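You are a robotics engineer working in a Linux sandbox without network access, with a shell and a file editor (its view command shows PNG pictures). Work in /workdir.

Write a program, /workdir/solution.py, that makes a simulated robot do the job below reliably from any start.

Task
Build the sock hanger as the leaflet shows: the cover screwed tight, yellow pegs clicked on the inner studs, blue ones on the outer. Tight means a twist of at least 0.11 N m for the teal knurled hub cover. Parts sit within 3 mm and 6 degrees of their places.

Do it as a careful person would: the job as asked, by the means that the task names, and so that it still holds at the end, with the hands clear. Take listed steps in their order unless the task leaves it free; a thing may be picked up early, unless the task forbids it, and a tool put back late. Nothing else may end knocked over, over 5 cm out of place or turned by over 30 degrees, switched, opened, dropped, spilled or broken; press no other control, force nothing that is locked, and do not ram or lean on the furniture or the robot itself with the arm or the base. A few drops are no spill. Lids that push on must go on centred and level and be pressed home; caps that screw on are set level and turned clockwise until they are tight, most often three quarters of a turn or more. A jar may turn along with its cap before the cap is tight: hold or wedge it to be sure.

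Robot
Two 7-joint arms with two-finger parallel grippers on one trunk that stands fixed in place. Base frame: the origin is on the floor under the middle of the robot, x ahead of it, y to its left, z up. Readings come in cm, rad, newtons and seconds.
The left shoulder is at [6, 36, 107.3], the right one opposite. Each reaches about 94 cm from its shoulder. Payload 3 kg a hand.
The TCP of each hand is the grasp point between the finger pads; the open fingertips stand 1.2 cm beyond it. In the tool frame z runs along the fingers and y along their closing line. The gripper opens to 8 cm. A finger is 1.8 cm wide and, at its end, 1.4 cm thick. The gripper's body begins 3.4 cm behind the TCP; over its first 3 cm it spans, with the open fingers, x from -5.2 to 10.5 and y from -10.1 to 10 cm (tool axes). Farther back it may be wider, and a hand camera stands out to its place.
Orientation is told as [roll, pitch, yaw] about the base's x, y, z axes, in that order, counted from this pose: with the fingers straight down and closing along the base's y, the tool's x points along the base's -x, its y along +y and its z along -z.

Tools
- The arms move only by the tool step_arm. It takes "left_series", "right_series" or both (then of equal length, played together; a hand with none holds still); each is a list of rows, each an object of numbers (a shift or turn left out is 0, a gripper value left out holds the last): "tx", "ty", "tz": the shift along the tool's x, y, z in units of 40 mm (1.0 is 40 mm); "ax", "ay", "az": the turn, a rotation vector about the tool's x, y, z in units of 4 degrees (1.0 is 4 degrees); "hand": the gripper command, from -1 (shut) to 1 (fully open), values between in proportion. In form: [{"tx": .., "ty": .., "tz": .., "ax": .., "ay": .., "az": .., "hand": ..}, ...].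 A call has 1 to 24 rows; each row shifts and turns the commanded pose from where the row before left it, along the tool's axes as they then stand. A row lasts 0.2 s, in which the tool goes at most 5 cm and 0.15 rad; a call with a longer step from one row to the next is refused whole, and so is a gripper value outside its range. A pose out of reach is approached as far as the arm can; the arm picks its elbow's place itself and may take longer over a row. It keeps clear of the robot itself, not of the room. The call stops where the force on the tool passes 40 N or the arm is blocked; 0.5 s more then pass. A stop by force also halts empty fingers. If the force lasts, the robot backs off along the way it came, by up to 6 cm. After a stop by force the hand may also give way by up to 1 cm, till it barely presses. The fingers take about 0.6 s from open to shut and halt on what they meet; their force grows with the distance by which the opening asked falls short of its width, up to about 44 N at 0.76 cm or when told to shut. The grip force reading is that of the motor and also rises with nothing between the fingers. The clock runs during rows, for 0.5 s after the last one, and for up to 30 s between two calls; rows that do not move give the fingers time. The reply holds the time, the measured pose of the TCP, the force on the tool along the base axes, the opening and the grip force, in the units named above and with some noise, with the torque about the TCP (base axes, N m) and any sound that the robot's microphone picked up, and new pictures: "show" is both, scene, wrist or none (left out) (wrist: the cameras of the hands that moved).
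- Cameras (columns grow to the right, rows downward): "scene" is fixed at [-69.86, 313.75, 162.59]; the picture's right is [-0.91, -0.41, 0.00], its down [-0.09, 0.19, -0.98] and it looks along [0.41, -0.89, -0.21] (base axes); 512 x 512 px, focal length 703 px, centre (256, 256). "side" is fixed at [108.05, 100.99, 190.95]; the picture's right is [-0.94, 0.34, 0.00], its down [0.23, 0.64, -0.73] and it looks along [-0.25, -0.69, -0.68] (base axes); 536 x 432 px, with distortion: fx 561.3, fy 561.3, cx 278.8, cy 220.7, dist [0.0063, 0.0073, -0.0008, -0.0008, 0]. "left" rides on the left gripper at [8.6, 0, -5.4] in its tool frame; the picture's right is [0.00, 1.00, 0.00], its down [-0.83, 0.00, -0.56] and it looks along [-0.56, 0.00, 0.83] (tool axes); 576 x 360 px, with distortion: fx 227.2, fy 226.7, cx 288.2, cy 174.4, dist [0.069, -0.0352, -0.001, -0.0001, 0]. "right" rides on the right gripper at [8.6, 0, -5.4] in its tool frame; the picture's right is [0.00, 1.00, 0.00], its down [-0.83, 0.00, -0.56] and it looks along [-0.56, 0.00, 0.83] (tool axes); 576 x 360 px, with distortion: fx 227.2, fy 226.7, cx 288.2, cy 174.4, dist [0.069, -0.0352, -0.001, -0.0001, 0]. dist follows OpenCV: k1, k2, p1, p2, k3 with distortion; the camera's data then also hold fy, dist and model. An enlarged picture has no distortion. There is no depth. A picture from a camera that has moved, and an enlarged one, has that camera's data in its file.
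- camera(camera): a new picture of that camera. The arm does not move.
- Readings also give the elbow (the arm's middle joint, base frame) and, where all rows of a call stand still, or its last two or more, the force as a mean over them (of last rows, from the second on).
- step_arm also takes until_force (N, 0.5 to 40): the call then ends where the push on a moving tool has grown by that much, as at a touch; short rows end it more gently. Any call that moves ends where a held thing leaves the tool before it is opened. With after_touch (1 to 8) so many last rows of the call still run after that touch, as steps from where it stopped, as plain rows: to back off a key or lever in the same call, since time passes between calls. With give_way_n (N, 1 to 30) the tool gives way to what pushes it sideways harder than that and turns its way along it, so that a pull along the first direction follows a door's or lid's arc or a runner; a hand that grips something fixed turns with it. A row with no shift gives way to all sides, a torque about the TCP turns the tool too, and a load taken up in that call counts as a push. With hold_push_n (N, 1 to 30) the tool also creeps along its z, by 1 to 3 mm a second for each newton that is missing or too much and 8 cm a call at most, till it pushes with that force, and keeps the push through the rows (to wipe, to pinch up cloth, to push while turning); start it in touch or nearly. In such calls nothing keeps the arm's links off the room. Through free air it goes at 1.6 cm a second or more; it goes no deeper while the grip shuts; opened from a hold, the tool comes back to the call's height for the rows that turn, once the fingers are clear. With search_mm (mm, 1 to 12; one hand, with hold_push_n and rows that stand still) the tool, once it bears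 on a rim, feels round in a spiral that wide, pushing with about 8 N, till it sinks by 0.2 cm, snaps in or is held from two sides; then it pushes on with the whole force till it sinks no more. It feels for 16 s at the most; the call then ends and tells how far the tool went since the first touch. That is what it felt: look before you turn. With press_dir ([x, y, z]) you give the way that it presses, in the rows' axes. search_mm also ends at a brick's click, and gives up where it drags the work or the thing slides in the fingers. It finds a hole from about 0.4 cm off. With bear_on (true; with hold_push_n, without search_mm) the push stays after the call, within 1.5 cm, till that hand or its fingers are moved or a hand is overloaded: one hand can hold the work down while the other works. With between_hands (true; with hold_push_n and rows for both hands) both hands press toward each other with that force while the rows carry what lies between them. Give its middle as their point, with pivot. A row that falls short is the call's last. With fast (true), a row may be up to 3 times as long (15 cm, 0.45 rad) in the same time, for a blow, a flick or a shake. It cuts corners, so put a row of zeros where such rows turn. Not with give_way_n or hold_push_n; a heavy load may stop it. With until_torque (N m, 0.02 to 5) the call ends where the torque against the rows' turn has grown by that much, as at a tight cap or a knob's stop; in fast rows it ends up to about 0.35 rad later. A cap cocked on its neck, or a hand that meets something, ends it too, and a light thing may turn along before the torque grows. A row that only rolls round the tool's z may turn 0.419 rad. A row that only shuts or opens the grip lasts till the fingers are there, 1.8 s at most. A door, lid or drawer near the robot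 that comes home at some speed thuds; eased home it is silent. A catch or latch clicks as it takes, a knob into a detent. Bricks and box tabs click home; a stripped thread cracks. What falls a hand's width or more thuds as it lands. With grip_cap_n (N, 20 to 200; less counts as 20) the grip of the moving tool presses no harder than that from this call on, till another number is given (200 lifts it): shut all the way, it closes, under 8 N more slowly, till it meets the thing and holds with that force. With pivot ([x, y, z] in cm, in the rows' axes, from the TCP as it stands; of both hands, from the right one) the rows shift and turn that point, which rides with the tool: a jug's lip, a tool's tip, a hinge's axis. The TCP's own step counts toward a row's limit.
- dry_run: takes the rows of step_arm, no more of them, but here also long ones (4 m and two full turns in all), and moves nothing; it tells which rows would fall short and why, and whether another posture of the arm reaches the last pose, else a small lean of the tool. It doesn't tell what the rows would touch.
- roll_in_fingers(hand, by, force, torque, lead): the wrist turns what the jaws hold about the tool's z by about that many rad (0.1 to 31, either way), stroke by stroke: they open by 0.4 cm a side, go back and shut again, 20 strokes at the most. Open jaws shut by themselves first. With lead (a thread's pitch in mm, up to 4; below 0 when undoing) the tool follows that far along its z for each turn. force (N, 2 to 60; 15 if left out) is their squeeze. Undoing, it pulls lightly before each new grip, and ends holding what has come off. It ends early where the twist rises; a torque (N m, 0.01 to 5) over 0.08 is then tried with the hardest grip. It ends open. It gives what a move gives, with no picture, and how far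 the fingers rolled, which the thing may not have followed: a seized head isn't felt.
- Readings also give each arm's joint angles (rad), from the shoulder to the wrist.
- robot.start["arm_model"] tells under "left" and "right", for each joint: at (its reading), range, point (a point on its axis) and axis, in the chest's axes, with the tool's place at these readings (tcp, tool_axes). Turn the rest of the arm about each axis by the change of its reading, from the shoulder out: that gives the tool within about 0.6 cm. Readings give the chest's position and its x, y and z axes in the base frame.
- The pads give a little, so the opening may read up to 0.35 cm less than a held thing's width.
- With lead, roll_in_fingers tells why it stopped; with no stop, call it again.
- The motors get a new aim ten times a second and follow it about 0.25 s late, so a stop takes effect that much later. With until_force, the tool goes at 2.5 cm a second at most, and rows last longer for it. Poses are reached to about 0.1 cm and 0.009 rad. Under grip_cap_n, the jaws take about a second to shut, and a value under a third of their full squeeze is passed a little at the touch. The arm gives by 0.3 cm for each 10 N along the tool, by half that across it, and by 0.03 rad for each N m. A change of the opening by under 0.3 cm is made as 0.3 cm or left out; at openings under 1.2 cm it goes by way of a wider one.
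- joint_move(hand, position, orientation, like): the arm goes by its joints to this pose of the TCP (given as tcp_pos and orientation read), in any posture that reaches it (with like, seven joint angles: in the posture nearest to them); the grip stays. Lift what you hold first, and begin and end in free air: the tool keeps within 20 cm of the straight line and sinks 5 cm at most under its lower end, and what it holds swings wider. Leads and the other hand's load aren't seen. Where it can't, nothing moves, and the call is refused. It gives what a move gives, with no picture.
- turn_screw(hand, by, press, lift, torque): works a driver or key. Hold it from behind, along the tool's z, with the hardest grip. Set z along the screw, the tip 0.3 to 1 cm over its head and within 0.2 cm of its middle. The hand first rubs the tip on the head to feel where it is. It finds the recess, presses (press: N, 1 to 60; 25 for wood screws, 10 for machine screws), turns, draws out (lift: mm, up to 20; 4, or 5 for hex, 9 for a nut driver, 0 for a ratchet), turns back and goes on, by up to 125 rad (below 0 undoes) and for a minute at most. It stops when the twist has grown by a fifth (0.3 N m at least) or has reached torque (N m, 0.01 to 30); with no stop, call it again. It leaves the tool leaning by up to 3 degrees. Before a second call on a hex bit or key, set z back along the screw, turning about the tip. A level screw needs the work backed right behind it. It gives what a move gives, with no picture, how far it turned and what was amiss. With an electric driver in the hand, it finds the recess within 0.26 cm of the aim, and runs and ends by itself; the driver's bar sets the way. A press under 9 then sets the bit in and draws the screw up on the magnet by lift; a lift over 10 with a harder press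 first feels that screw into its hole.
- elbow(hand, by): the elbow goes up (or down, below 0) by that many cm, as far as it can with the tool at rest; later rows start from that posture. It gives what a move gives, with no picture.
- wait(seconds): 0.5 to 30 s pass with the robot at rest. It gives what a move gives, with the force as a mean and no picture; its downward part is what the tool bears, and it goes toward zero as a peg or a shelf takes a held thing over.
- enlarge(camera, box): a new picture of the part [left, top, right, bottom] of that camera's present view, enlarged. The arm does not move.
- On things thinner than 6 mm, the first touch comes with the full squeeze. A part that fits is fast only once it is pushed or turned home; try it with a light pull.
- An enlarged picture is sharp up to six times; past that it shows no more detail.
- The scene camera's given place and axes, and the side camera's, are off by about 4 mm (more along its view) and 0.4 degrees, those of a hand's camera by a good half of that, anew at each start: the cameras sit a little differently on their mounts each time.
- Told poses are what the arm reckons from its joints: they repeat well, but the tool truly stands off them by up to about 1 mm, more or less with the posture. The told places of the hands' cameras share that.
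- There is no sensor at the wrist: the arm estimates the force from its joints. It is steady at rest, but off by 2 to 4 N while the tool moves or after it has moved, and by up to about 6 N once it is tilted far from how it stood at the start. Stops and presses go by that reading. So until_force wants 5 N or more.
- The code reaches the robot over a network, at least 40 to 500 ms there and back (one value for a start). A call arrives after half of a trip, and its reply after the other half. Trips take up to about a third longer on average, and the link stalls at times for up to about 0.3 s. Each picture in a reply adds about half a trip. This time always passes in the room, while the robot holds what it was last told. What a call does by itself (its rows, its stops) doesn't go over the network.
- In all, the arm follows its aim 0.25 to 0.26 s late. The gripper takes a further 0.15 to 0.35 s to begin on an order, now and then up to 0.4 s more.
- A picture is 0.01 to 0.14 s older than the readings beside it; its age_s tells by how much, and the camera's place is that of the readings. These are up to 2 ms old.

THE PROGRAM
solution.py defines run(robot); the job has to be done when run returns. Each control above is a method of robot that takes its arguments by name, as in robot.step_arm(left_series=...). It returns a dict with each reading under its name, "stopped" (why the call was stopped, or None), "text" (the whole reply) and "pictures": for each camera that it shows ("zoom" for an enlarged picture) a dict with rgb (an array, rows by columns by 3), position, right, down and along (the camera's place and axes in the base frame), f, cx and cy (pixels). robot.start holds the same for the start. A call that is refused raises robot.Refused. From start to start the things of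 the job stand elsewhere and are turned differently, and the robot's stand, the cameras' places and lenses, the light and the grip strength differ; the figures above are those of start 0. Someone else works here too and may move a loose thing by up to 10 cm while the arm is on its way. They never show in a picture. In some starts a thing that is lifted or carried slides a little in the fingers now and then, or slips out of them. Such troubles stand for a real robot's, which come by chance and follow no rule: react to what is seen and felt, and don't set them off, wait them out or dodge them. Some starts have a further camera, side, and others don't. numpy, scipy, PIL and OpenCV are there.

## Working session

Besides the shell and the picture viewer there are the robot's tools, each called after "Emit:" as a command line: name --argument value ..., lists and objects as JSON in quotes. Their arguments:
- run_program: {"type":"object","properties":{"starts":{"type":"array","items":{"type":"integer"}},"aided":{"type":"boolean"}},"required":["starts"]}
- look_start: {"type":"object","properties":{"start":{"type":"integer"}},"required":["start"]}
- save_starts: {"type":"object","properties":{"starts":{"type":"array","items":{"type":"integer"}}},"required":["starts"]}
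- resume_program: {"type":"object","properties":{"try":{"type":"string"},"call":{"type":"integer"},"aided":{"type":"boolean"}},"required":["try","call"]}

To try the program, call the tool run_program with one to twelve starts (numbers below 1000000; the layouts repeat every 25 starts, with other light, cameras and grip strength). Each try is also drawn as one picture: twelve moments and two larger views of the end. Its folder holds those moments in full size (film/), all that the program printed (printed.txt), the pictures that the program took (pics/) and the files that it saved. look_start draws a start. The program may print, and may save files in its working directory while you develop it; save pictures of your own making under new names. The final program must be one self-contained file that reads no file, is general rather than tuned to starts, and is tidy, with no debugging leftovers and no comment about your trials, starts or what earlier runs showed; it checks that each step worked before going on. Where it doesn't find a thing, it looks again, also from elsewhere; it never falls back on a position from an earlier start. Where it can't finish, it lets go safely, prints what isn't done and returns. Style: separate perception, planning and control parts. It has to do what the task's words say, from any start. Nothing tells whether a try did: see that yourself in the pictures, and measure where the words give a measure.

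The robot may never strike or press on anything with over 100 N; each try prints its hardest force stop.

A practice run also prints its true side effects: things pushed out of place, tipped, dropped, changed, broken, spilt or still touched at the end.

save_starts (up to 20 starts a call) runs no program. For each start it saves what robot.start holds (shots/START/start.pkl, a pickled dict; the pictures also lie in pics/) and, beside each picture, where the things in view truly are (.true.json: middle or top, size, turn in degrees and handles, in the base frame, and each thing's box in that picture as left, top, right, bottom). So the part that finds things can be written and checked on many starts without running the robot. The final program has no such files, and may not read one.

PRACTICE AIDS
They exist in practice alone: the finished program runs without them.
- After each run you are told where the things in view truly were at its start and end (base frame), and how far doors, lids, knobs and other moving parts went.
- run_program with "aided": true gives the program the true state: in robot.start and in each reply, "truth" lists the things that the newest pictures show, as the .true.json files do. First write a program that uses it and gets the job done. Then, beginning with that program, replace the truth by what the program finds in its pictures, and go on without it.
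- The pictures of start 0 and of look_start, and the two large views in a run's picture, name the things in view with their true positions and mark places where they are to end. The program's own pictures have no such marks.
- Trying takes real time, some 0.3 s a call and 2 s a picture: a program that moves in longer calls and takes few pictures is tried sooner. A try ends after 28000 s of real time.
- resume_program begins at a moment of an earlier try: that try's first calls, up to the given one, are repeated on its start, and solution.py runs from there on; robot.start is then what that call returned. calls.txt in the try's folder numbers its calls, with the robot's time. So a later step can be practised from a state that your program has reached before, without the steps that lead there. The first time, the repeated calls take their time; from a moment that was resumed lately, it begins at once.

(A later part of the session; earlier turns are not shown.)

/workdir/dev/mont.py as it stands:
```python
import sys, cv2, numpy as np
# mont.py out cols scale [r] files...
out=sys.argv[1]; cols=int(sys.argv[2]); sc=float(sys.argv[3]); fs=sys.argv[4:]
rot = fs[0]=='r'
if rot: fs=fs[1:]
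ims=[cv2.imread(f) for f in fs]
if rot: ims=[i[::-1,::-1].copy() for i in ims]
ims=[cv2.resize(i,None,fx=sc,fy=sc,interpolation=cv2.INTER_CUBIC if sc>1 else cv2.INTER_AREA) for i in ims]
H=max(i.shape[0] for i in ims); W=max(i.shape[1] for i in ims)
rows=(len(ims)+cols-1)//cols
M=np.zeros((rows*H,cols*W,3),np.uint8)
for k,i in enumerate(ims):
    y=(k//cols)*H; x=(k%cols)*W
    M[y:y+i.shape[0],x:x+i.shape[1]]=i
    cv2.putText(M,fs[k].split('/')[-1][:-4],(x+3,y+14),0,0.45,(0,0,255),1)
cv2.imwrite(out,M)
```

View /workdir/runs/033_start805/film.png

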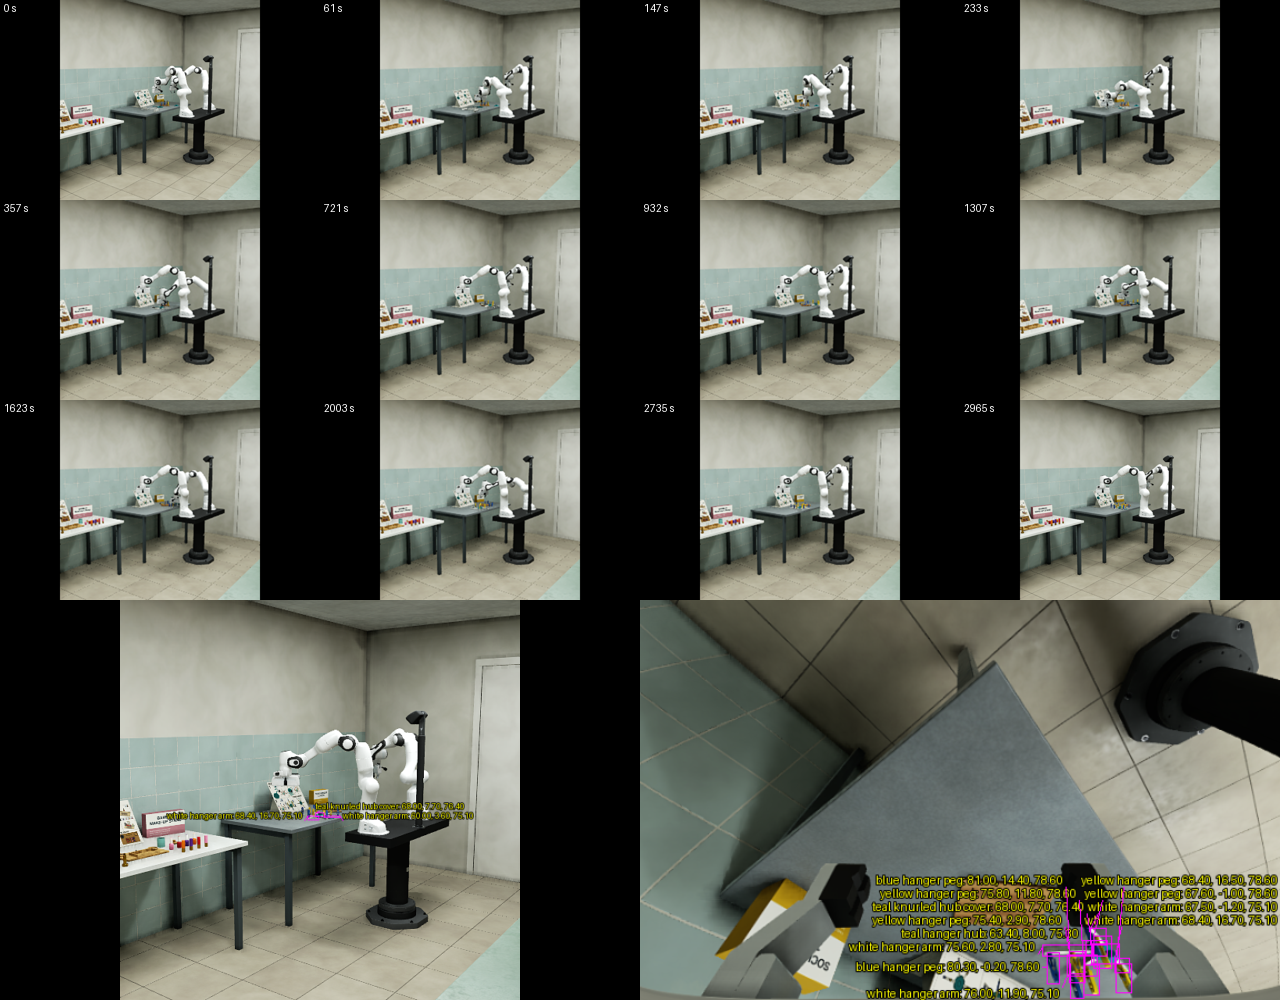

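```bash
cd /workdir && cat src/40_survey.py src/42_bench.py
```

```text
HUES = {"wood": (12, 34, 0.5), "yellow": (36, 62, 0.5), "teal": (168, 203, 0.25), "blue": (208, 245, 0.4)}

# Maps of the table top: rows run along x, columns along y.
MAP_CORNER, MAP_CELL, MAP_SIZE = np.array([42.0, -62.0]), 0.2, (320, 620)
MAP_POINTS = MAP_CORNER + MAP_CELL * np.indices(MAP_SIZE).transpose(1, 2, 0)


def map_value(layer, points):
    cells = np.clip(((points[..., :2] - MAP_CORNER) / MAP_CELL).round().astype(int), 0, np.array(MAP_SIZE) - 1)
    return layer[cells[..., 0], cells[..., 1]]


def map_paint(layer, outline, value):
    cv2.fillConvexPoly(layer, ((outline - MAP_CORNER) / MAP_CELL).round().astype(np.int32)[:, ::-1], value)


def map_level(z, stride=1):
    points = MAP_POINTS[::stride, ::stride]
    return np.dstack([points, np.full(points.shape[:2], z)])


def map_peak(layer):
    return MAP_POINTS[np.unravel_index(layer.argmax(), layer.shape)]


def map_disc(diameter):
    return cv2.getStructuringElement(cv2.MORPH_ELLIPSE, (int(diameter / MAP_CELL) | 1,) * 2)


def map_blobs(mask):
    """The points of each connected patch, the largest first."""
    count, labels = cv2.connectedComponents(mask.astype(np.uint8))
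    return sorted((MAP_POINTS[labels == k] for k in range(1, count)), key=len, reverse=True)


def silhouette(view, things, margin):
    """The pixels that (shape, pose) pairs cover, widened by `margin` pixels."""
    mask = np.zeros(view.rgb.shape[:2], np.uint8)
    for shape, pose in things:
        for piece in shape.pieces:
            points = apply(pose, piece)
            points = points[view.local(points)[:, 2] > 0.5]
            if len(points) > 2:
                cv2.fillConvexPoly(mask, cv2.convexHull(view.project(points).round().astype(np.int32)), 1)
    return cv2.dilate(mask, np.ones((2 * margin + 1,) * 2, np.uint8)) > 0


def colour_layers(view):
    """Pictures of where each of the parts' colours shows, balanced on the grey of the table."""
    rgb = 255 * view.light ** (1 / GAMMA)
    pale = np.ptp(rgb, axis=2) < 0.3 * rgb.max(2)
    grey = np.median(rgb[pale & (rgb.max(2) > 35)], axis=0) if pale.mean() > 0.1 else np.full(3, 90.0)
    hue, saturation, value = cv2.split(cv2.cvtColor((rgb / grey).astype(np.float32), cv2.COLOR_RGB2HSV))
    layers = {name: (hue > low) & (hue < high) & (saturation > least) & (value > 0.15)
              for name, (low, high, least) in HUES.items()}
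    layers["grey"] = (saturation < 0.13) & (value > 0.4)
    layers["white"] = np.log(np.clip((rgb / grey).min(2), 0.6, 4.0))
    layers["open"] = ~silhouette(view, view.blockers, 6)
    return {name: layer.astype(np.float32) for name, layer in layers.items()}


def pale_layer(layers, scale):
    """Where something as narrow as an arm is lighter than its surroundings; `scale` is in pixels per cm."""
    kernel = np.ones((int(3.4 * scale) | 1,) * 2, np.uint8)
    return (cv2.morphologyEx(layers["white"], cv2.MORPH_TOPHAT, kernel) > 0.25).astype(np.float32)


def find_hook(view, hub):
    """The hub's pose, turned so that the middle line of its hook lies on teal, and the share of it that does."""
    teal = cv2.GaussianBlur(colour_layers(view)["teal"], (0, 0), 0.25 * view.scale(hub[:3, 3]))
    poses = [hub @ flat_frame(0, 0, 0, yaw) for yaw in np.radians(np.arange(0, 360, 0.1))]
    shares = view.sample(view.project([apply(pose, HOOK_POINTS) for pose in poses]), teal).mean(1)
    return poses[shares.argmax()], shares.max()


class Evidence:
    """What pictures say for and against a part of one kind at any point, the known things set apart."""

    def __init__(self, views, layers, kind, known, spot):
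        self.views, self.depths = views, []
        alike = [thing for thing in known if COLOURS[thing.kind] == COLOURS[kind]]
        others = [thing for thing in known if thing not in alike and thing.kind != "board"]
        for view, layer in zip(views, layers):
            margin = math.ceil(0.3 * view.focal[0] / np.linalg.norm(view.position - spot))
            taken = silhouette(view, placed(alike), margin)
            shown = (layer[COLOURS[kind]] > 0.5) & ~taken
            disc = cv2.getStructuringElement(cv2.MORPH_ELLIPSE, (4 * margin + 1,) * 2)
            shown = cv2.morphologyEx(shown.astype(np.uint8), cv2.MORPH_CLOSE, disc) > 0
            moot = (taken | silhouette(view, placed(others), 1)) & ~shown
            inside, outside = (cv2.distanceTransform(mask.astype(np.uint8), cv2.DIST_L2, 5)
                               for mask in (shown | moot, ~shown))
            self.depths.append((inside - outside) * (layer["open"] * ~moot))

    def at(self, points):
        """For each picture: how deep (cm) each of an (n, m) array of points lies within the part's colour."""
        return np.array([np.clip(view.sample(view.project(points), depth) * view.local(points)[..., 2] / view.focal[0],
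                                 -0.5, 0.6) * view.covers(points) for view, depth in zip(self.views, self.depths)])


class Survey:
    """Pictures from above, merged into maps of the table top."""

    def __init__(self, views, table=None):
        self.views = views
        self.layers = [colour_layers(view) for view in views]
        self.table = self.measure_table() if table is None else table
        for view, layers in zip(views, self.layers):
            layers["pale"] = pale_layer(layers, view.focal[0] / (view.position[2] - self.table))
        self.top = self.find_top()
        self.backdrop = self.find_backdrop()
        inside = np.zeros(MAP_SIZE, np.uint8)
        map_paint(inside, self.top + (-6, 0), 1)
        self.field = (inside > 0) & (self.backdrop == 0)

    def stack(self, name, z, stride=1):
        """One layer of every picture laid on the level z, and where each picture shows that level."""
        points = map_level(z, stride)
        values, seen = [], []
        for view, layers in zip(self.views, self.layers):
            pixels = view.project(points)
            values.append(view.sample(pixels, layers[name]))
            seen.append(view.sample(pixels, layers["open"]) * view.covers(points))
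        return np.array(values), np.array(seen, np.float32)

    def merged(self, name, height):
        """The layer at a height over the table; pictures from straight above count most."""
        values, seen = self.stack(name, self.table + height)
        for weight, view in zip(seen, self.views):
            slant = ((MAP_POINTS - view.position[:2]) ** 2).sum(2) / (view.position[2] - self.table) ** 2
            weight /= (1 + slant) ** 4
        return (values * seen).sum(0) / (seen.sum(0) + 1e-6)

    def share(self, name, bodies):
        """For each row of points the share that shows the colour, over all pictures that hold it."""
        shown, seen = 0.0, 1e-6
        for view, layers in zip(self.views, self.layers):
            pixels = view.project(bodies)
            weight = view.sample(pixels, layers["open"]) * view.covers(bodies)
            shown, seen = shown + (view.sample(pixels, layers[name]) * weight).sum(1), seen + weight.sum(1)
        return shown / seen

    def nearest_views(self, point, count=2):
        views = [view for view in self.views if view.covers(point, 30)]
        return sorted(views, key=lambda view: np.linalg.norm(view.position - point))[:count]

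    def measure_table(self):
        """The level at which the teal parts of all pictures fall on each other."""
        def agreement(z):
            values, seen = self.stack("teal", z + 0.7, stride=2)
            shared = (values * seen).sum(0)
            return (shared ** 2 - ((values * seen) ** 2).sum(0)).sum() / ((shared * (seen.sum(0) - 1)).sum() + 1)

        coarse = max(np.arange(62.0, 88.0), key=agreement)
        return max(coarse + np.arange(-0.8, 0.9, 0.2), key=agreement)

    def find_top(self):
        """The outline of the table top: its near edge, and as far as its grey goes to both sides."""
        grey = self.merged("grey", 0)
        ys = np.arange(-45.0, 45.0, 0.5)

        def contrast(edge):
            line = np.stack([edge[0] + edge[1] * ys, ys], 1)
            return sum(np.sign(d) * map_value(grey, line + (d, 0)).mean() for d in (-2.0, -1.0, -0.3, 0.3, 1.0, 2.0))

        x, slope = max(itertools.product(np.arange(45.0, 66.0, 0.2), np.arange(-0.12, 0.121, 0.01)), key=contrast)
        rows = (MAP_POINTS[:, 0, 0] > x + 3) & (MAP_POINTS[:, 0, 0] < x + 25)
        ys = MAP_POINTS[0, grey[rows].mean(0) > 0.6, 1]
        far = MAP_POINTS[-1, 0, 0]
        return hull_of([(x + slope * y + ahead, y) for y in (ys.min(), ys.max()) for ahead in (0, far - x)])

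    def find_backdrop(self):
        """Heights of what stands along the far side, taken as a steep ramp: the white leaflet, and all beyond reach."""
        white = cv2.morphologyEx(np.clip(self.merged("white", 0), 0, 0.45), cv2.MORPH_CLOSE, map_disc(4.0))
        beyond = np.cumsum(white[::-1] - 0.24, axis=0)[::-1]
        ys, far = MAP_POINTS[0, :, 1], MAP_POINTS[-1, 0, 0]
        mask, best = (MAP_POINTS[..., 0] > far - 3).astype(np.uint8), (0.0, None)
        for x, slope in itertools.product(np.arange(85.0, far, 0.3), np.arange(-0.5, 0.51, 0.02)):
            foot = np.stack([x + slope * ys, ys], 1)
            sums = np.cumsum(map_value(beyond, foot))
            last = (sums - np.minimum.accumulate(sums)).argmax()
            first = sums[:last + 1].argmin()
            if sums[last] - sums[first] > best[0]:
                best = (sums[last] - sums[first], foot[[first, last]])
        if best[0]:
            map_paint(mask, hull_of(np.vstack([best[1], best[1] + ((20, -8), (20, 8))])), 1)
        return np.minimum(1.5 * MAP_CELL * cv2.distanceTransform(cv2.dilate(mask, map_disc(2.0)), cv2.DIST_L2, 5), 30)

    def teal(self):
        return (self.merged("teal", 0.6) * self.field).astype(np.float32)

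    def hub(self):
        """The pose of the teal disc that has a hook, or None."""
        teal = cv2.GaussianBlur(self.teal(), (0, 0), 1.0)
        discs = cv2.filter2D(teal, -1, map_disc(2 * HUB_RADIUS) / map_disc(2 * HUB_RADIUS).sum(dtype=np.float32))
        inner = discs > 0.8 * cv2.dilate(discs, map_disc(8.0))
        centres = MAP_POINTS[::2, ::2][(inner & (discs > 0.45))[::2, ::2]]
        side = np.cross(np.gradient(HOOK_POINTS, axis=0), UP)
        side *= 1.1 / np.linalg.norm(side, axis=1, keepdims=True)
        best = (0.25, None)
        for yaw in np.radians(np.arange(0, 360, 2.0)) if len(centres) else ():
            on, left, right = (map_value(teal, centres[:, None] + apply(flat_frame(0, 0, 0, yaw), points)[:, :2])
                               for points in (HOOK_POINTS, HOOK_POINTS + side, HOOK_POINTS - side))
            score = (on - np.maximum(left, right)).mean(1) * map_value(discs, centres)
            if score.max() > best[0]:
                best = (score.max(), flat_frame(*centres[score.argmax()], self.table, yaw))
        return best[1]

    def cover(self, hub):
        """The pose that the loose cover has if it lies flat; it is taken to lie on the hub if no other teal shows."""
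        teal = self.teal()
        disc = map_disc(2 * COVER_RADIUS) / map_disc(2 * COVER_RADIUS).sum(dtype=np.float32)
        away = np.linalg.norm(MAP_POINTS - hub[:2, 3], axis=2)
        whole, beside = (cv2.filter2D(layer, -1, disc) for layer in (teal, teal * (away > HUB_RADIUS + 0.5)))
        centre = map_peak(whole + 0.5 * beside - (beside < 0.08) * (1 + 0.02 * away) - (whole < 0.6) * 2)
        pose = flat_frame(*centre, self.table, 0)
        return fit_pose(COVER, pose, self.nearest_views(pose[:3, 3]), ROUND).pose

    def bars(self, count, spared=()):
        """Up to `count` white bars of an arm's size, as arm poses; `spared` outlines are left out."""
        white = self.merged("white", 1.2)
        ridge = np.clip(cv2.morphologyEx(white, cv2.MORPH_TOPHAT, map_disc(3.4)) / 0.45, 0, 1).astype(np.float32)
        ridge *= self.field
        for outline in spared:
            map_paint(ridge, outline, 0)
        offsets = (np.indices((75, 75)).transpose(1, 2, 0) - 37) * MAP_CELL
        angles = np.radians(np.arange(0, 180, 3.0))
        scores = []
        for angle in angles:
            along, across = np.abs(offsets @ heading(angle)), np.abs(offsets @ heading(angle + math.pi / 2))
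            core, flank = (along < 6.9) & (across < 0.6), (along < 6.9) & (across > 1.1) & (across < 1.7)
            scores.append(cv2.filter2D(ridge, -1, (core / core.sum() - 0.7 * flank / flank.sum()).astype(np.float32)))
        scores, bars = np.array(scores), []
        while scores.max() > 0.45 and len(bars) < count:
            k, *cell = np.unravel_index(scores.argmax(), scores.shape)
            middle, angle = MAP_POINTS[tuple(cell)], angles[k]
            offset = MAP_POINTS - middle
            taken = (np.abs(offset @ heading(angle)) < 9) & (np.abs(offset @ heading(angle + math.pi / 2)) < 1.2)
            for j in np.flatnonzero(np.abs(wrap(angles - angle, math.pi)) < 0.35):
                scores[j][taken] = 0
            if depth_in(self.top, middle) > -1:
                bars.append(self.arm_on_bar(white, middle, angle))
        return bars

    def arm_on_bar(self, white, middle, angle):
        """The arm's pose, its hole being the darker of the bar's two ends."""
        bar, own = flat_frame(*middle, self.table, angle), frame((ARM_MIDDLE, 0, 0))
        pose = fit_pose(ARM, bar @ inverse(own), self.nearest_views(bar[:3, 3]), basis=own).pose
        poses = [pose, pose @ flat_frame(2 * ARM_MIDDLE, 0, 0, math.pi)]
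        hole = [(x, y, 0) for x in (-0.2, 0, 0.2) for y in (-0.15, 0.15)]
        return min(poses, key=lambda pose: map_value(white, apply(pose, hole)).mean())

    def board(self):
        """The pose of the wooden board that the pegs stand on, or None."""
        values, seen = self.stack("wood", self.table + BOARD_TOP)
        wood = cv2.morphologyEx(((values * seen).max(0) > 0.6).astype(np.uint8), cv2.MORPH_OPEN, map_disc(0.8))
        for points in map_blobs(cv2.morphologyEx(wood * self.field, cv2.MORPH_CLOSE, map_disc(2.4))):
            centre, size, angle = cv2.minAreaRect(points.astype(np.float32))
            if min(size) > 1.5 * BOARD_HALF[1] and max(size) < 2.6 * BOARD_HALF[0]:
                pose = flat_frame(*centre, self.table, math.radians(angle + 90 * (size[0] < size[1])))
                views = self.nearest_views(pose[:3, 3])
                pose = fit_pose(BOARD, pose, [view.tints() for view in views], stages=(0.6,) + STAGES).pose
                return fit_pose(BOARD, pose, views, stages=STAGES[1:]).pose
        return None

    def showing(self, thing):
        """The share of an arm, a peg or the cover that shows its colour at or close to its place."""
        if thing.kind == "arm":
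            body = grid(np.arange(0.8, ARM_END, 1.0), (-0.2, 0.2), [0.9])
        elif thing.kind == "cover":
            body = ring(COVER_RADIUS - 0.5, 0.2)
        else:
            body = grid((-0.45, 0.45), (-0.3, 0.3), (2.4, 3.0, 4.2, 5.0, 5.8))
        shifts = grid(np.arange(-0.6, 0.7, 0.2), np.arange(-0.6, 0.7, 0.2), [0.0])
        return self.share(COLOURS[thing.kind], shifts[:, None] + apply(thing.pose, body)).max()

    def standing_peg(self, pose):
        """The peg that stands near this pose, or None."""
        peg = max((Thing(colour, pose) for colour in STUDS), key=self.showing)
        return peg if self.showing(peg) > 0.68 else None

    def patches(self, colour, count, known):
        """Up to `count` places on the table where a peg's colour shows that the known things do not account for."""
        evidence = Evidence(self.views, self.layers, colour, known, np.append(self.views[0].position[:2], self.table))
        score = np.max([evidence.at(map_level(self.table + z, 2)).sum(0) for z in (0.7, 1.4, 2.2, 3.0, 4.4)], axis=0)
        score = cv2.GaussianBlur(np.maximum(score, 0) * self.field[::2, ::2], (0, 0), 1.0)
        points, poses = MAP_POINTS[::2, ::2], []
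        while score.max() > 0.15 and len(poses) < count:
            near = np.linalg.norm(points - points[np.unravel_index(score.argmax(), score.shape)], axis=2) < PEG_TOP - 1
            poses.append(flat_frame(*np.average(points[near], axis=0, weights=score[near]), self.table, 0))
            score[near] = 0
        return poses


class Scan:
    """Close pictures from several sides of a part that may lie anyhow."""

    def __init__(self, views, hunch, known, table):
        self.views, self.hunch, self.known, self.table = views, hunch, known, table
        self.blockers = placed(thing for thing in known if thing.kind != "board"
                               and np.linalg.norm(thing.middle - hunch.middle) < 18)

    def spines(self):
        """The lines of the part's length that account for most of its colour, as frames: lying, and steeper."""
        spot = np.append(self.hunch.middle[:2], self.table)
        layers = [colour_layers(view) for view in self.views]
        for view, layer in zip(self.views, layers):
            layer["pale"] = pale_layer(layer, view.scale(spot))
        evidence = Evidence(self.views, layers, self.hunch.kind, self.known, spot)
        line = np.linspace(-1, 1, 11)[:, None] * (SPINES[self.hunch.kind][1] - 0.3, 0, 0)
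        pitches = np.arange(0, 0.35, 0.1) if self.hunch.kind == "arm" else np.linspace(0, math.pi / 2, 11)
        centres = spot + grid(np.arange(-3.6, 3.7, 0.3), np.arange(-3.6, 3.7, 0.3), np.arange(0.6, 5.8, 0.3))
        centres = centres[np.argsort(-evidence.at(centres[:, None] + line[3:8] * 0.2).mean((0, 2)))[:300]]
        rays = np.array([(spot - view.position) / math.dist(spot, view.position) for view in self.views])
        bands = collections.defaultdict(list)
        for yaw, pitch in itertools.product(np.radians(np.arange(0, 360, 5)), pitches):
            axes = rotation((0, 0, yaw)) @ rotation((0, pitch, 0))
            points = centres[:, None] + line @ axes.T
            lengths = np.linalg.norm(np.cross(rays, axes[:, 0]), axis=1) + 0.2
            score = lengths @ evidence.at(points).mean(2) - np.maximum(self.table + 0.45 - points[:, -1, 2], 0)
            bands[int(pitch / 0.6)].append((score.max(), frame(centres[score.argmax()], axes)))
        best = [max(band, key=lambda item: item[0]) for band in bands.values()]
        return [spine for _, spine in sorted(best, key=lambda item: -item[0])]

    def refine(self, pose):
        """Searches and fits a long part near a pose."""
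        shape, own = self.hunch.shape, SPINES[self.hunch.kind][0]
        lever = SPINES[self.hunch.kind][1]
        sigma = (0.6, 0.4, 0.4, 0.3, 0.1, 0.1)
        for spans in ((1.0, 0.4, 0.4, 0, 0, 0), (0, 0.2, 0.4, 0, 0.6 / lever, 0.4 / lever)):
            pose = search_pose(shape, pose, self.views, spans, 0.2, self.blockers, own, lever)
        pose = fit_pose(shape, pose, self.views, sigma, (0.35, 0.25, 0.15), self.blockers, own).pose
        pose = search_pose(shape, pose, self.views, (1.5, 0.15, 0.15, 0.15, 0, 0), 0.15, self.blockers, own, lever=1)
        return fit_pose(shape, pose, self.views, sigma, STAGES[1:], self.blockers, own)

    def fit_long_part(self):
        """Tries both ways round and every roll about a spine, and goes on from the best fits."""
        own = SPINES[self.hunch.kind][0]
        rolls = np.radians(np.arange(-90, 91 if self.hunch.kind == "arm" else 90, 30))
        for spine in self.spines():
            fits = [self.refine(spine @ flat_frame(0, 0, 0, turn) @ roll_frame(roll) @ inverse(own))
                    for turn, roll in itertools.product((0, math.pi), rolls)]
            for _ in range(2):
                fits += [self.refine(fit.pose) for fit in sorted(fits, key=lambda fit: -fit.support)[:2]]
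            yield from fits
            if max(fit.support for fit in fits) > 0.65:
                return

    def fit_cover(self):
        """Tries the heights at which it can lie."""
        for height in (0.0, 0.5, 1.0, 1.5, 2.0):
            pose = flat_frame(*self.hunch.pose[:2, 3], self.table + height, 0)
            pose = search_pose(COVER, pose, self.views, (2.4, 2.4, 0, 0, 0, 0), 0.3, self.blockers)
            yield fit_pose(COVER, pose, self.views, (1, 1, 1, 0.2, 0.2, 0), (0.6, 0.45) + STAGES, self.blockers)

    def fit(self):
        """The fit that the pictures confirm best."""
        fits = self.fit_cover() if self.hunch.kind == "cover" else self.fit_long_part()
        return max(fits, key=lambda fit: fit.support)


class Bench:
    """What is known to be on the table, and which places of the hanger are filled.

    `loose` parts have known poses; `hunches` have been glimpsed, but how they lie is yet to be found out;
    `doubts` are places where a close look did not bear out what had been seen from above.
    """

    def __init__(self):
        self.table = self.top = self.backdrop = self.hub = self.board = self.site = None
        self.loose, self.hunches, self.doubts = [], [], []
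        self.filled = set()
        self.skews = [0.0] * SPOKES

    def seat(self, kind, spoke=0):
        return self.hub.pose @ seat_frame(kind, spoke, self.skews[spoke])

    def inset(self, pose):
        """How far a pose lies inside the table's edge."""
        return depth_in(self.top, pose[:2, 3])

    def vacant(self, kind):
        return [k for k in range(1 if kind == "cover" else SPOKES) if (kind, k) not in self.filled]

    def supply(self, kind):
        return [thing for thing in self.loose if thing.kind == kind]

    def missing(self, kind):
        return len(self.vacant(kind)) - len(self.supply(kind))

    def astray(self, thing):
        """Whether an arm or a peg lies so that it cannot be fitted straight away."""
        highest = self.table + 0.25 + (BOARD_TOP if thing.kind in STUDS else 0)
        return thing.kind != "cover" and (not thing.upright or thing.pose[2, 3] > highest)

    def strays(self):
        return sorted(filter(self.astray, self.loose), key=lambda thing: -thing.middle[2])

    def crowd(self):
        """The loose things that the hanger would meet if it turned."""
        return [thing for thing in self.loose if thing.distance_to(self.hub.middle) < STAR_RADIUS + 1]

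    def askew(self, limit):
        return [spoke for spoke, skew in enumerate(self.skews) if abs(skew) > limit]

    def fitted(self):
        return [Thing(kind, self.seat(kind, spoke)) for kind, spoke in sorted(self.filled)]

    def hanger(self):
        return [self.hub] + self.fitted()

    def others(self, without=None):
        """Everything but the hanger."""
        return [thing for thing in self.loose + self.hunches + [self.board] if thing not in (None, without)]

    def things(self, without=None):
        """Everything, less one loose thing or, given the hub, less the hanger."""
        return self.others(without) + ([] if without is self.hub else self.hanger())

    def blockers(self, target):
        """The things that may hide a part of the target."""
        things = self.hanger() + self.loose
        return placed(thing for thing in things if 0.6 < math.dist(thing.middle, target.middle) < 16)

    def forget(self, thing):
        if thing in self.loose:
            self.loose.remove(thing)

    def doubt(self, thing):
        """Marks a loose part that may have moved as yet to be examined."""
        self.forget(thing)
        self.hunches.append(thing)

    def admit(self, thing):
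        """Takes in an examined part unless it is known already: as fitted if it sits in a place, else as loose."""
        if any(math.dist(thing.middle, other.middle) < 0.9 for other in self.fitted() + self.loose):
            return
        height = (thing.pose[2, 3] if thing.upright else thing.corners[:, 2].min()) - self.table
        if thing.upright:
            thing.pose = flat_frame(*thing.pose[:3, 3], yaw_of(thing.pose))
        if height < 0.2:
            thing.pose = shifted(thing.pose, z=-height)
        for spoke in self.vacant(thing.kind):
            if self.sits(thing, spoke):
                self.filled.add((thing.kind, spoke))
                return
        self.loose.append(thing)

    def sits(self, thing, spoke):
        """Whether a part is in its place on this spoke; the cover may stand higher on its thread, a peg may lean."""
        off = inverse(self.seat(thing.kind, spoke)) @ thing.pose
        level = thing.upright or thing.kind in STUDS and thing.pose[2, 2] > 0.98
        aligned = thing.kind != "arm" or abs(yaw_of(off)) < 0.1
        home = abs(off[2, 3]) < (0.85 if thing.kind == "cover" else 0.3)
        return level and aligned and home and math.hypot(*off[:2, 3]) < 0.6

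    def read(self, survey, untouched):
        """Takes over what a survey shows, and tells whether that is all; `untouched` parts are taken to lie flat."""
        pose = survey.hub()
        if pose is None:
            return False
        kept = [thing for thing in self.loose if not untouched and survey.showing(thing) > 0.68]
        self.top, self.backdrop, self.loose, self.hunches = survey.top, survey.backdrop, [], []
        self.read_hub(survey, pose)
        self.read_board(survey)
        self.loose += [thing for thing in kept
                       if all(math.dist(thing.middle, peg.middle) > 2 for peg in self.supply(thing.kind))]
        self.filled -= {(kind, spoke) for kind, spoke in self.filled if (kind != "arm" or self.vacant("cover"))
                        and survey.showing(Thing(kind, self.seat(kind, spoke))) < 0.3}
        spared = [thing.outline for thing in self.things() if thing.kind == "arm"]
        flat = [Thing("arm", pose) for pose in survey.bars(self.missing("arm"), spared)]
        if self.missing("cover"):
            flat.append(Thing("cover", survey.cover(self.hub.pose)))
        (self.loose if untouched else self.hunches).extend(flat)
        for colour in filter(self.missing, STUDS):
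            patches = survey.patches(colour, self.missing(colour) + 1, self.things())
            self.hunches += [Thing(colour, pose) for pose in patches]
        glimpsed = collections.Counter(thing.kind for thing in self.hunches)
        return all(glimpsed[kind] >= self.missing(kind) for kind in ("arm", *STUDS))

    def read_hub(self, survey, pose):
        self.hub = Thing("hub", pose)
        views = survey.nearest_views(self.hub.middle, 4)
        if self.table is None:
            self.site = pose = fit_pose(HUB, pose, views, (1, 1, 1, 0, 0, 0.02), (0.6, 0.45) + STAGES).pose
            self.table = survey.table = pose[2, 3]
        self.hub.pose = fit_pose(HUB_OUTLINE, pose, [view.tints() for view in views], (1, 1, 0, 0, 0, 0.1),
                                 (0.45,) + STAGES, placed(self.fitted())).pose

    def read_board(self, survey):
        pose = survey.board()
        self.board = None if pose is None else Thing("board", pose)
        if self.board:
            pegs = filter(None, (survey.standing_peg(pose @ frame(pin)) for pin in BOARD_PINS))
            self.loose += [peg for peg in pegs if all(math.dist(peg.middle, place) > 2 for place in self.doubts)]

    def read_cover(self, view):
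        """The cover on its post, from a close picture; the hub is put under it. None if it is not there."""
        pegs = placed(thing for thing in self.fitted() if thing.kind in STUDS)
        start = shifted(frame(self.hub.pose[:3, 3]), z=(ARM_SIDE + THREAD_START) / 2)
        start = search_pose(COVER, start, [view], (0.9, 0.9, 0.3, 0, 0, 0), 0.15, pegs)
        fit = fit_pose(COVER, start, [view], (0.3, 0.3, 0.4, 0.005, 0.005, 0), blockers=pegs)
        if fit.support < 0.5:
            return None
        self.hub.pose = flat_frame(*fit.pose[:2, 3], self.hub.pose[2, 3], yaw_of(self.hub.pose))
        return Thing("cover", frame(fit.pose[:3, 3]))

    def read_hanger(self, view):
        """Finds the hub's turn by its hook, and the skews of its arms; tells whether the picture shows them all."""
        self.hub.pose, share = find_hook(view, self.hub.pose)
        supports = [share]
        for spoke in range(SPOKES):
            arm = Thing("arm", self.hub.pose @ spoke_frame(spoke))
            start = search_pose(ARM, arm.pose, [view], (0, 0, 0, 0, 0, 0.08), 0.2, self.blockers(arm), lever=ARM_END)
            fit = fit_pose(ARM, start, [view], (0.04, 0.04, 0, 0, 0, 0.05), blockers=self.blockers(arm))
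            self.skews[spoke] = wrap(yaw_of(fit.pose) - yaw_of(arm.pose))
            supports.append(fit.support)
        return min(supports) > 0.4
```

View /tmp/l805.png

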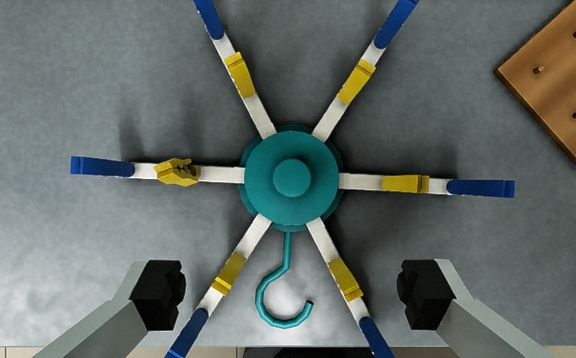

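```bash
cd /workdir && cat dev/picof.py; ls runs/033_start805/pics/*.png | xargs -n1 basename | sort -n | tr '\n' ' '; cat runs/033_start805/pics/1427_zoom.json
```

```text
import glob,json,re
def pics_by_call(d):
    """call number -> picture path, by order"""
    calls=[int(l.split()[0]) for l in open(d+'/calls.txt') if l.split()[-1] in('camera','enlarge')]
    fs=sorted((f for f in glob.glob(d+'/pics/*.png') if not f.split('/')[-1].startswith('000')),key=lambda f:int(f.split('/')[-1].split('_')[0]))
    assert len(fs)==len(calls),(len(fs),len(calls))
    return dict(zip(calls,fs))
def truth_by_call(d):
    return {r['n']:r['truth'] for r in map(json.loads,open(d+'/truth.jsonl'))}
000_left.png 000_right.png 000_scene.png 000_side.png 004_left.png 006_left.png 010_right.png 013_right.png 017_zoom.png 020_zoom.png 022_zoom.png 025_zoom.png 030_zoom.png 033_zoom.png 035_zoom.png 038_zoom.png 041_left.png 044_left.png 048_right.png 050_right.png 053_zoom.png 062_zoom.png 067_zoom.png 072_zoom.png 073_zoom.png 080_zoom.png 083_zoom.png 088_zoom.png 089_zoom.png 097_zoom.png 099_zoom.png 104_zoom.png 105_zoom.png 115_zoom.png 117_zoom.png 122_zoom.png 123_zoom.png 131_zoom.png 133_zoom.png 138_zoom.png 139_zoom.png 147_zoom.png 149_zoom.png 157_zoom.png 159_zoom.png 164_zoom.png 165_zoom.png 173_zoom.png 177_zoom.png 182_zoom.png 183_zoom.png 198_zoom.png 210_zoom.png 223_zoom.png 235_zoom.png 237_zoom.png 250_zoom.png 252_zoom.png 257_zoom.png 258_zoom.png 267_zoom.png 269_zoom.png 274_zoom.png 275_zoom.png 282_zoom.png 284_zoom.png 289_zoom.png 290_zoom.png 301_zoom.png 302_zoom.png 310_zoom.png 314_right.png 316_right.png 319_left.png 322_left.png 324_left.png 326_left.png 328_left.png 331_right.png 333_right.png 335_right.png 339_zoom.png 341_zoom.png 343_zoom.png 346_zoom.png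 349_zoom.png 351_zoom.png 354_zoom.png 356_zoom.png 358_zoom.png 362_zoom.png 364_zoom.png 366_zoom.png 369_zoom.png 371_zoom.png 374_zoom.png 376_zoom.png 384_zoom.png 387_right.png 389_right.png 393_left.png 395_left.png 397_left.png 399_left.png 401_left.png 404_right.png 406_right.png 408_right.png 410_right.png 412_right.png 414_right.png 418_left.png 420_left.png 422_left.png 425_zoom.png 427_zoom.png 429_zoom.png 433_zoom.png 435_zoom.png 437_zoom.png 440_zoom.png 442_zoom.png 444_zoom.png 448_zoom.png 450_zoom.png 452_zoom.png 455_zoom.png 457_zoom.png 459_zoom.png 462_zoom.png 470_zoom.png 473_right.png 475_right.png 479_left.png 481_left.png 483_left.png 485_left.png 487_left.png 491_right.png 493_right.png 495_right.png 497_right.png 499_right.png 501_right.png 504_left.png 506_left.png 508_left.png 511_zoom.png 514_zoom.png 516_zoom.png 519_zoom.png 521_zoom.png 523_zoom.png 527_zoom.png 529_zoom.png 531_zoom.png 534_zoom.png 536_zoom.png 538_zoom.png 541_zoom.png 543_zoom.png 546_zoom.png 548_zoom.png 556_zoom.png 559_right.png 561_right.png 564_left.png 566_left.png 568_left.png 570_left.png 572_left.png 577_right.png 579_right.png 581_right.png 583_right.png 585_right.png 587_right.png 590_left.png 592_left.png 594_left.png 597_zoom.png 599_zoom.png 601_zoom.png 605_zoom.png 607_zoom.png 609_zoom.png 612_zoom.png 614_zoom.png 616_zoom.png 620_zoom.png 624_right.png 626_right.png 629_left.png 631_left.png 633_left.png 635_left.png 637_left.png 640_right.png 642_right.png 644_right.png 646_right.png 648_right.png 650_right.png 653_left.png 655_left.png 657_left.png 661_zoom.png 663_zoom.png 665_zoom.png 668_zoom.png 670_zoom.png 672_zoom.png 675_zoom.png 677_zoom.png 679_zoom.png 683_zoom.png 690_zoom.png 692_zoom.png 699_zoom.png 701_zoom.png 708_zoom.png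 711_zoom.png 718_zoom.png 720_zoom.png 727_zoom.png 729_zoom.png 737_zoom.png 740_zoom.png 749_zoom.png 751_zoom.png 758_zoom.png 760_zoom.png 767_zoom.png 769_zoom.png 773_zoom.png 774_zoom.png 781_zoom.png 787_zoom.png 789_zoom.png 800_right.png 802_right.png 805_left.png 807_left.png 810_zoom.png 812_zoom.png 814_zoom.png 816_zoom.png 819_right.png 821_right.png 824_left.png 826_left.png 828_left.png 830_left.png 832_left.png 836_right.png 838_right.png 840_right.png 843_zoom.png 845_zoom.png 847_zoom.png 851_zoom.png 858_zoom.png 862_zoom.png 864_zoom.png 866_zoom.png 868_zoom.png 876_zoom.png 878_zoom.png 887_zoom.png 891_zoom.png 898_zoom.png 902_zoom.png 906_zoom.png 907_zoom.png 917_zoom.png 919_zoom.png 924_zoom.png 926_zoom.png 929_zoom.png 931_zoom.png 938_zoom.png 940_zoom.png 947_zoom.png 949_zoom.png 958_zoom.png 963_zoom.png 970_zoom.png 974_zoom.png 978_zoom.png 979_zoom.png 987_zoom.png 989_zoom.png 991_zoom.png 995_zoom.png 996_zoom.png 1006_zoom.png 1008_zoom.png 1012_zoom.png 1013_zoom.png 1022_zoom.png 1024_zoom.png 1028_zoom.png 1029_zoom.png 1039_zoom.png 1043_zoom.png 1050_zoom.png 1055_zoom.png 1059_zoom.png 1060_zoom.png 1067_zoom.png 1069_zoom.png 1073_zoom.png 1074_zoom.png 1081_zoom.png 1083_zoom.png 1088_zoom.png 1090_zoom.png 1092_zoom.png 1094_zoom.png 1101_zoom.png 1103_zoom.png 1110_zoom.png 1114_zoom.png 1122_zoom.png 1126_zoom.png 1130_zoom.png 1131_zoom.png 1144_zoom.png 1146_zoom.png 1148_zoom.png 1153_zoom.png 1163_zoom.png 1165_zoom.png 1170_zoom.png 1180_zoom.png 1182_zoom.png 1188_zoom.png 1199_zoom.png 1204_zoom.png 1209_zoom.png 1219_zoom.png 1221_zoom.png 1226_zoom.png 1236_zoom.png 1240_zoom.png 1247_zoom.png 1251_zoom.png 1254_zoom.png 1259_zoom.png 1269_zoom.png 1271_zoom.png 1276_zoom.png 1286_zoom.png 1288_zoom.png 1293_zoom.png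 1303_zoom.png 1307_zoom.png 1312_zoom.png 1322_zoom.png 1327_zoom.png 1334_zoom.png 1338_zoom.png 1340_zoom.png 1345_zoom.png 1355_zoom.png 1359_zoom.png 1364_zoom.png 1374_zoom.png 1379_zoom.png 1386_zoom.png 1390_zoom.png 1392_zoom.png 1398_zoom.png 1408_zoom.png 1412_zoom.png 1417_zoom.png 1427_zoom.png 1430_right.png 1432_right.png 1435_left.png 1437_left.png {"position": [67.82, 8.21, 100.97], "right": [0.0043, -1.0, 0.0068], "down": [-1.0, -0.0043, 0.0011], "along": [-0.0011, -0.0068, -1.0], "f": 289.2, "cx": 287.4, "cy": 181.1, "age_s": 0.019}
```

```bash
cd /workdir && P=runs/033_start805/pics; python3 dev/mont.py /tmp/a.png 4 0.62 $(for n in 237 250 252 257 258 267 269 274 275 282 284 289 290 301 302 310 339 341 343 346 349 351 354 356; do echo $P/${n}_zoom.png; done); python3 dev/mont.py /tmp/b.png 4 0.62 $(for n in 358 362 364 366 369 371 374 376 384 425 427 429 433 435 437 440 442 444 448 450 452 455 462 470; do echo $P/${n}_zoom.png; done)
```

```text
(no output)
```

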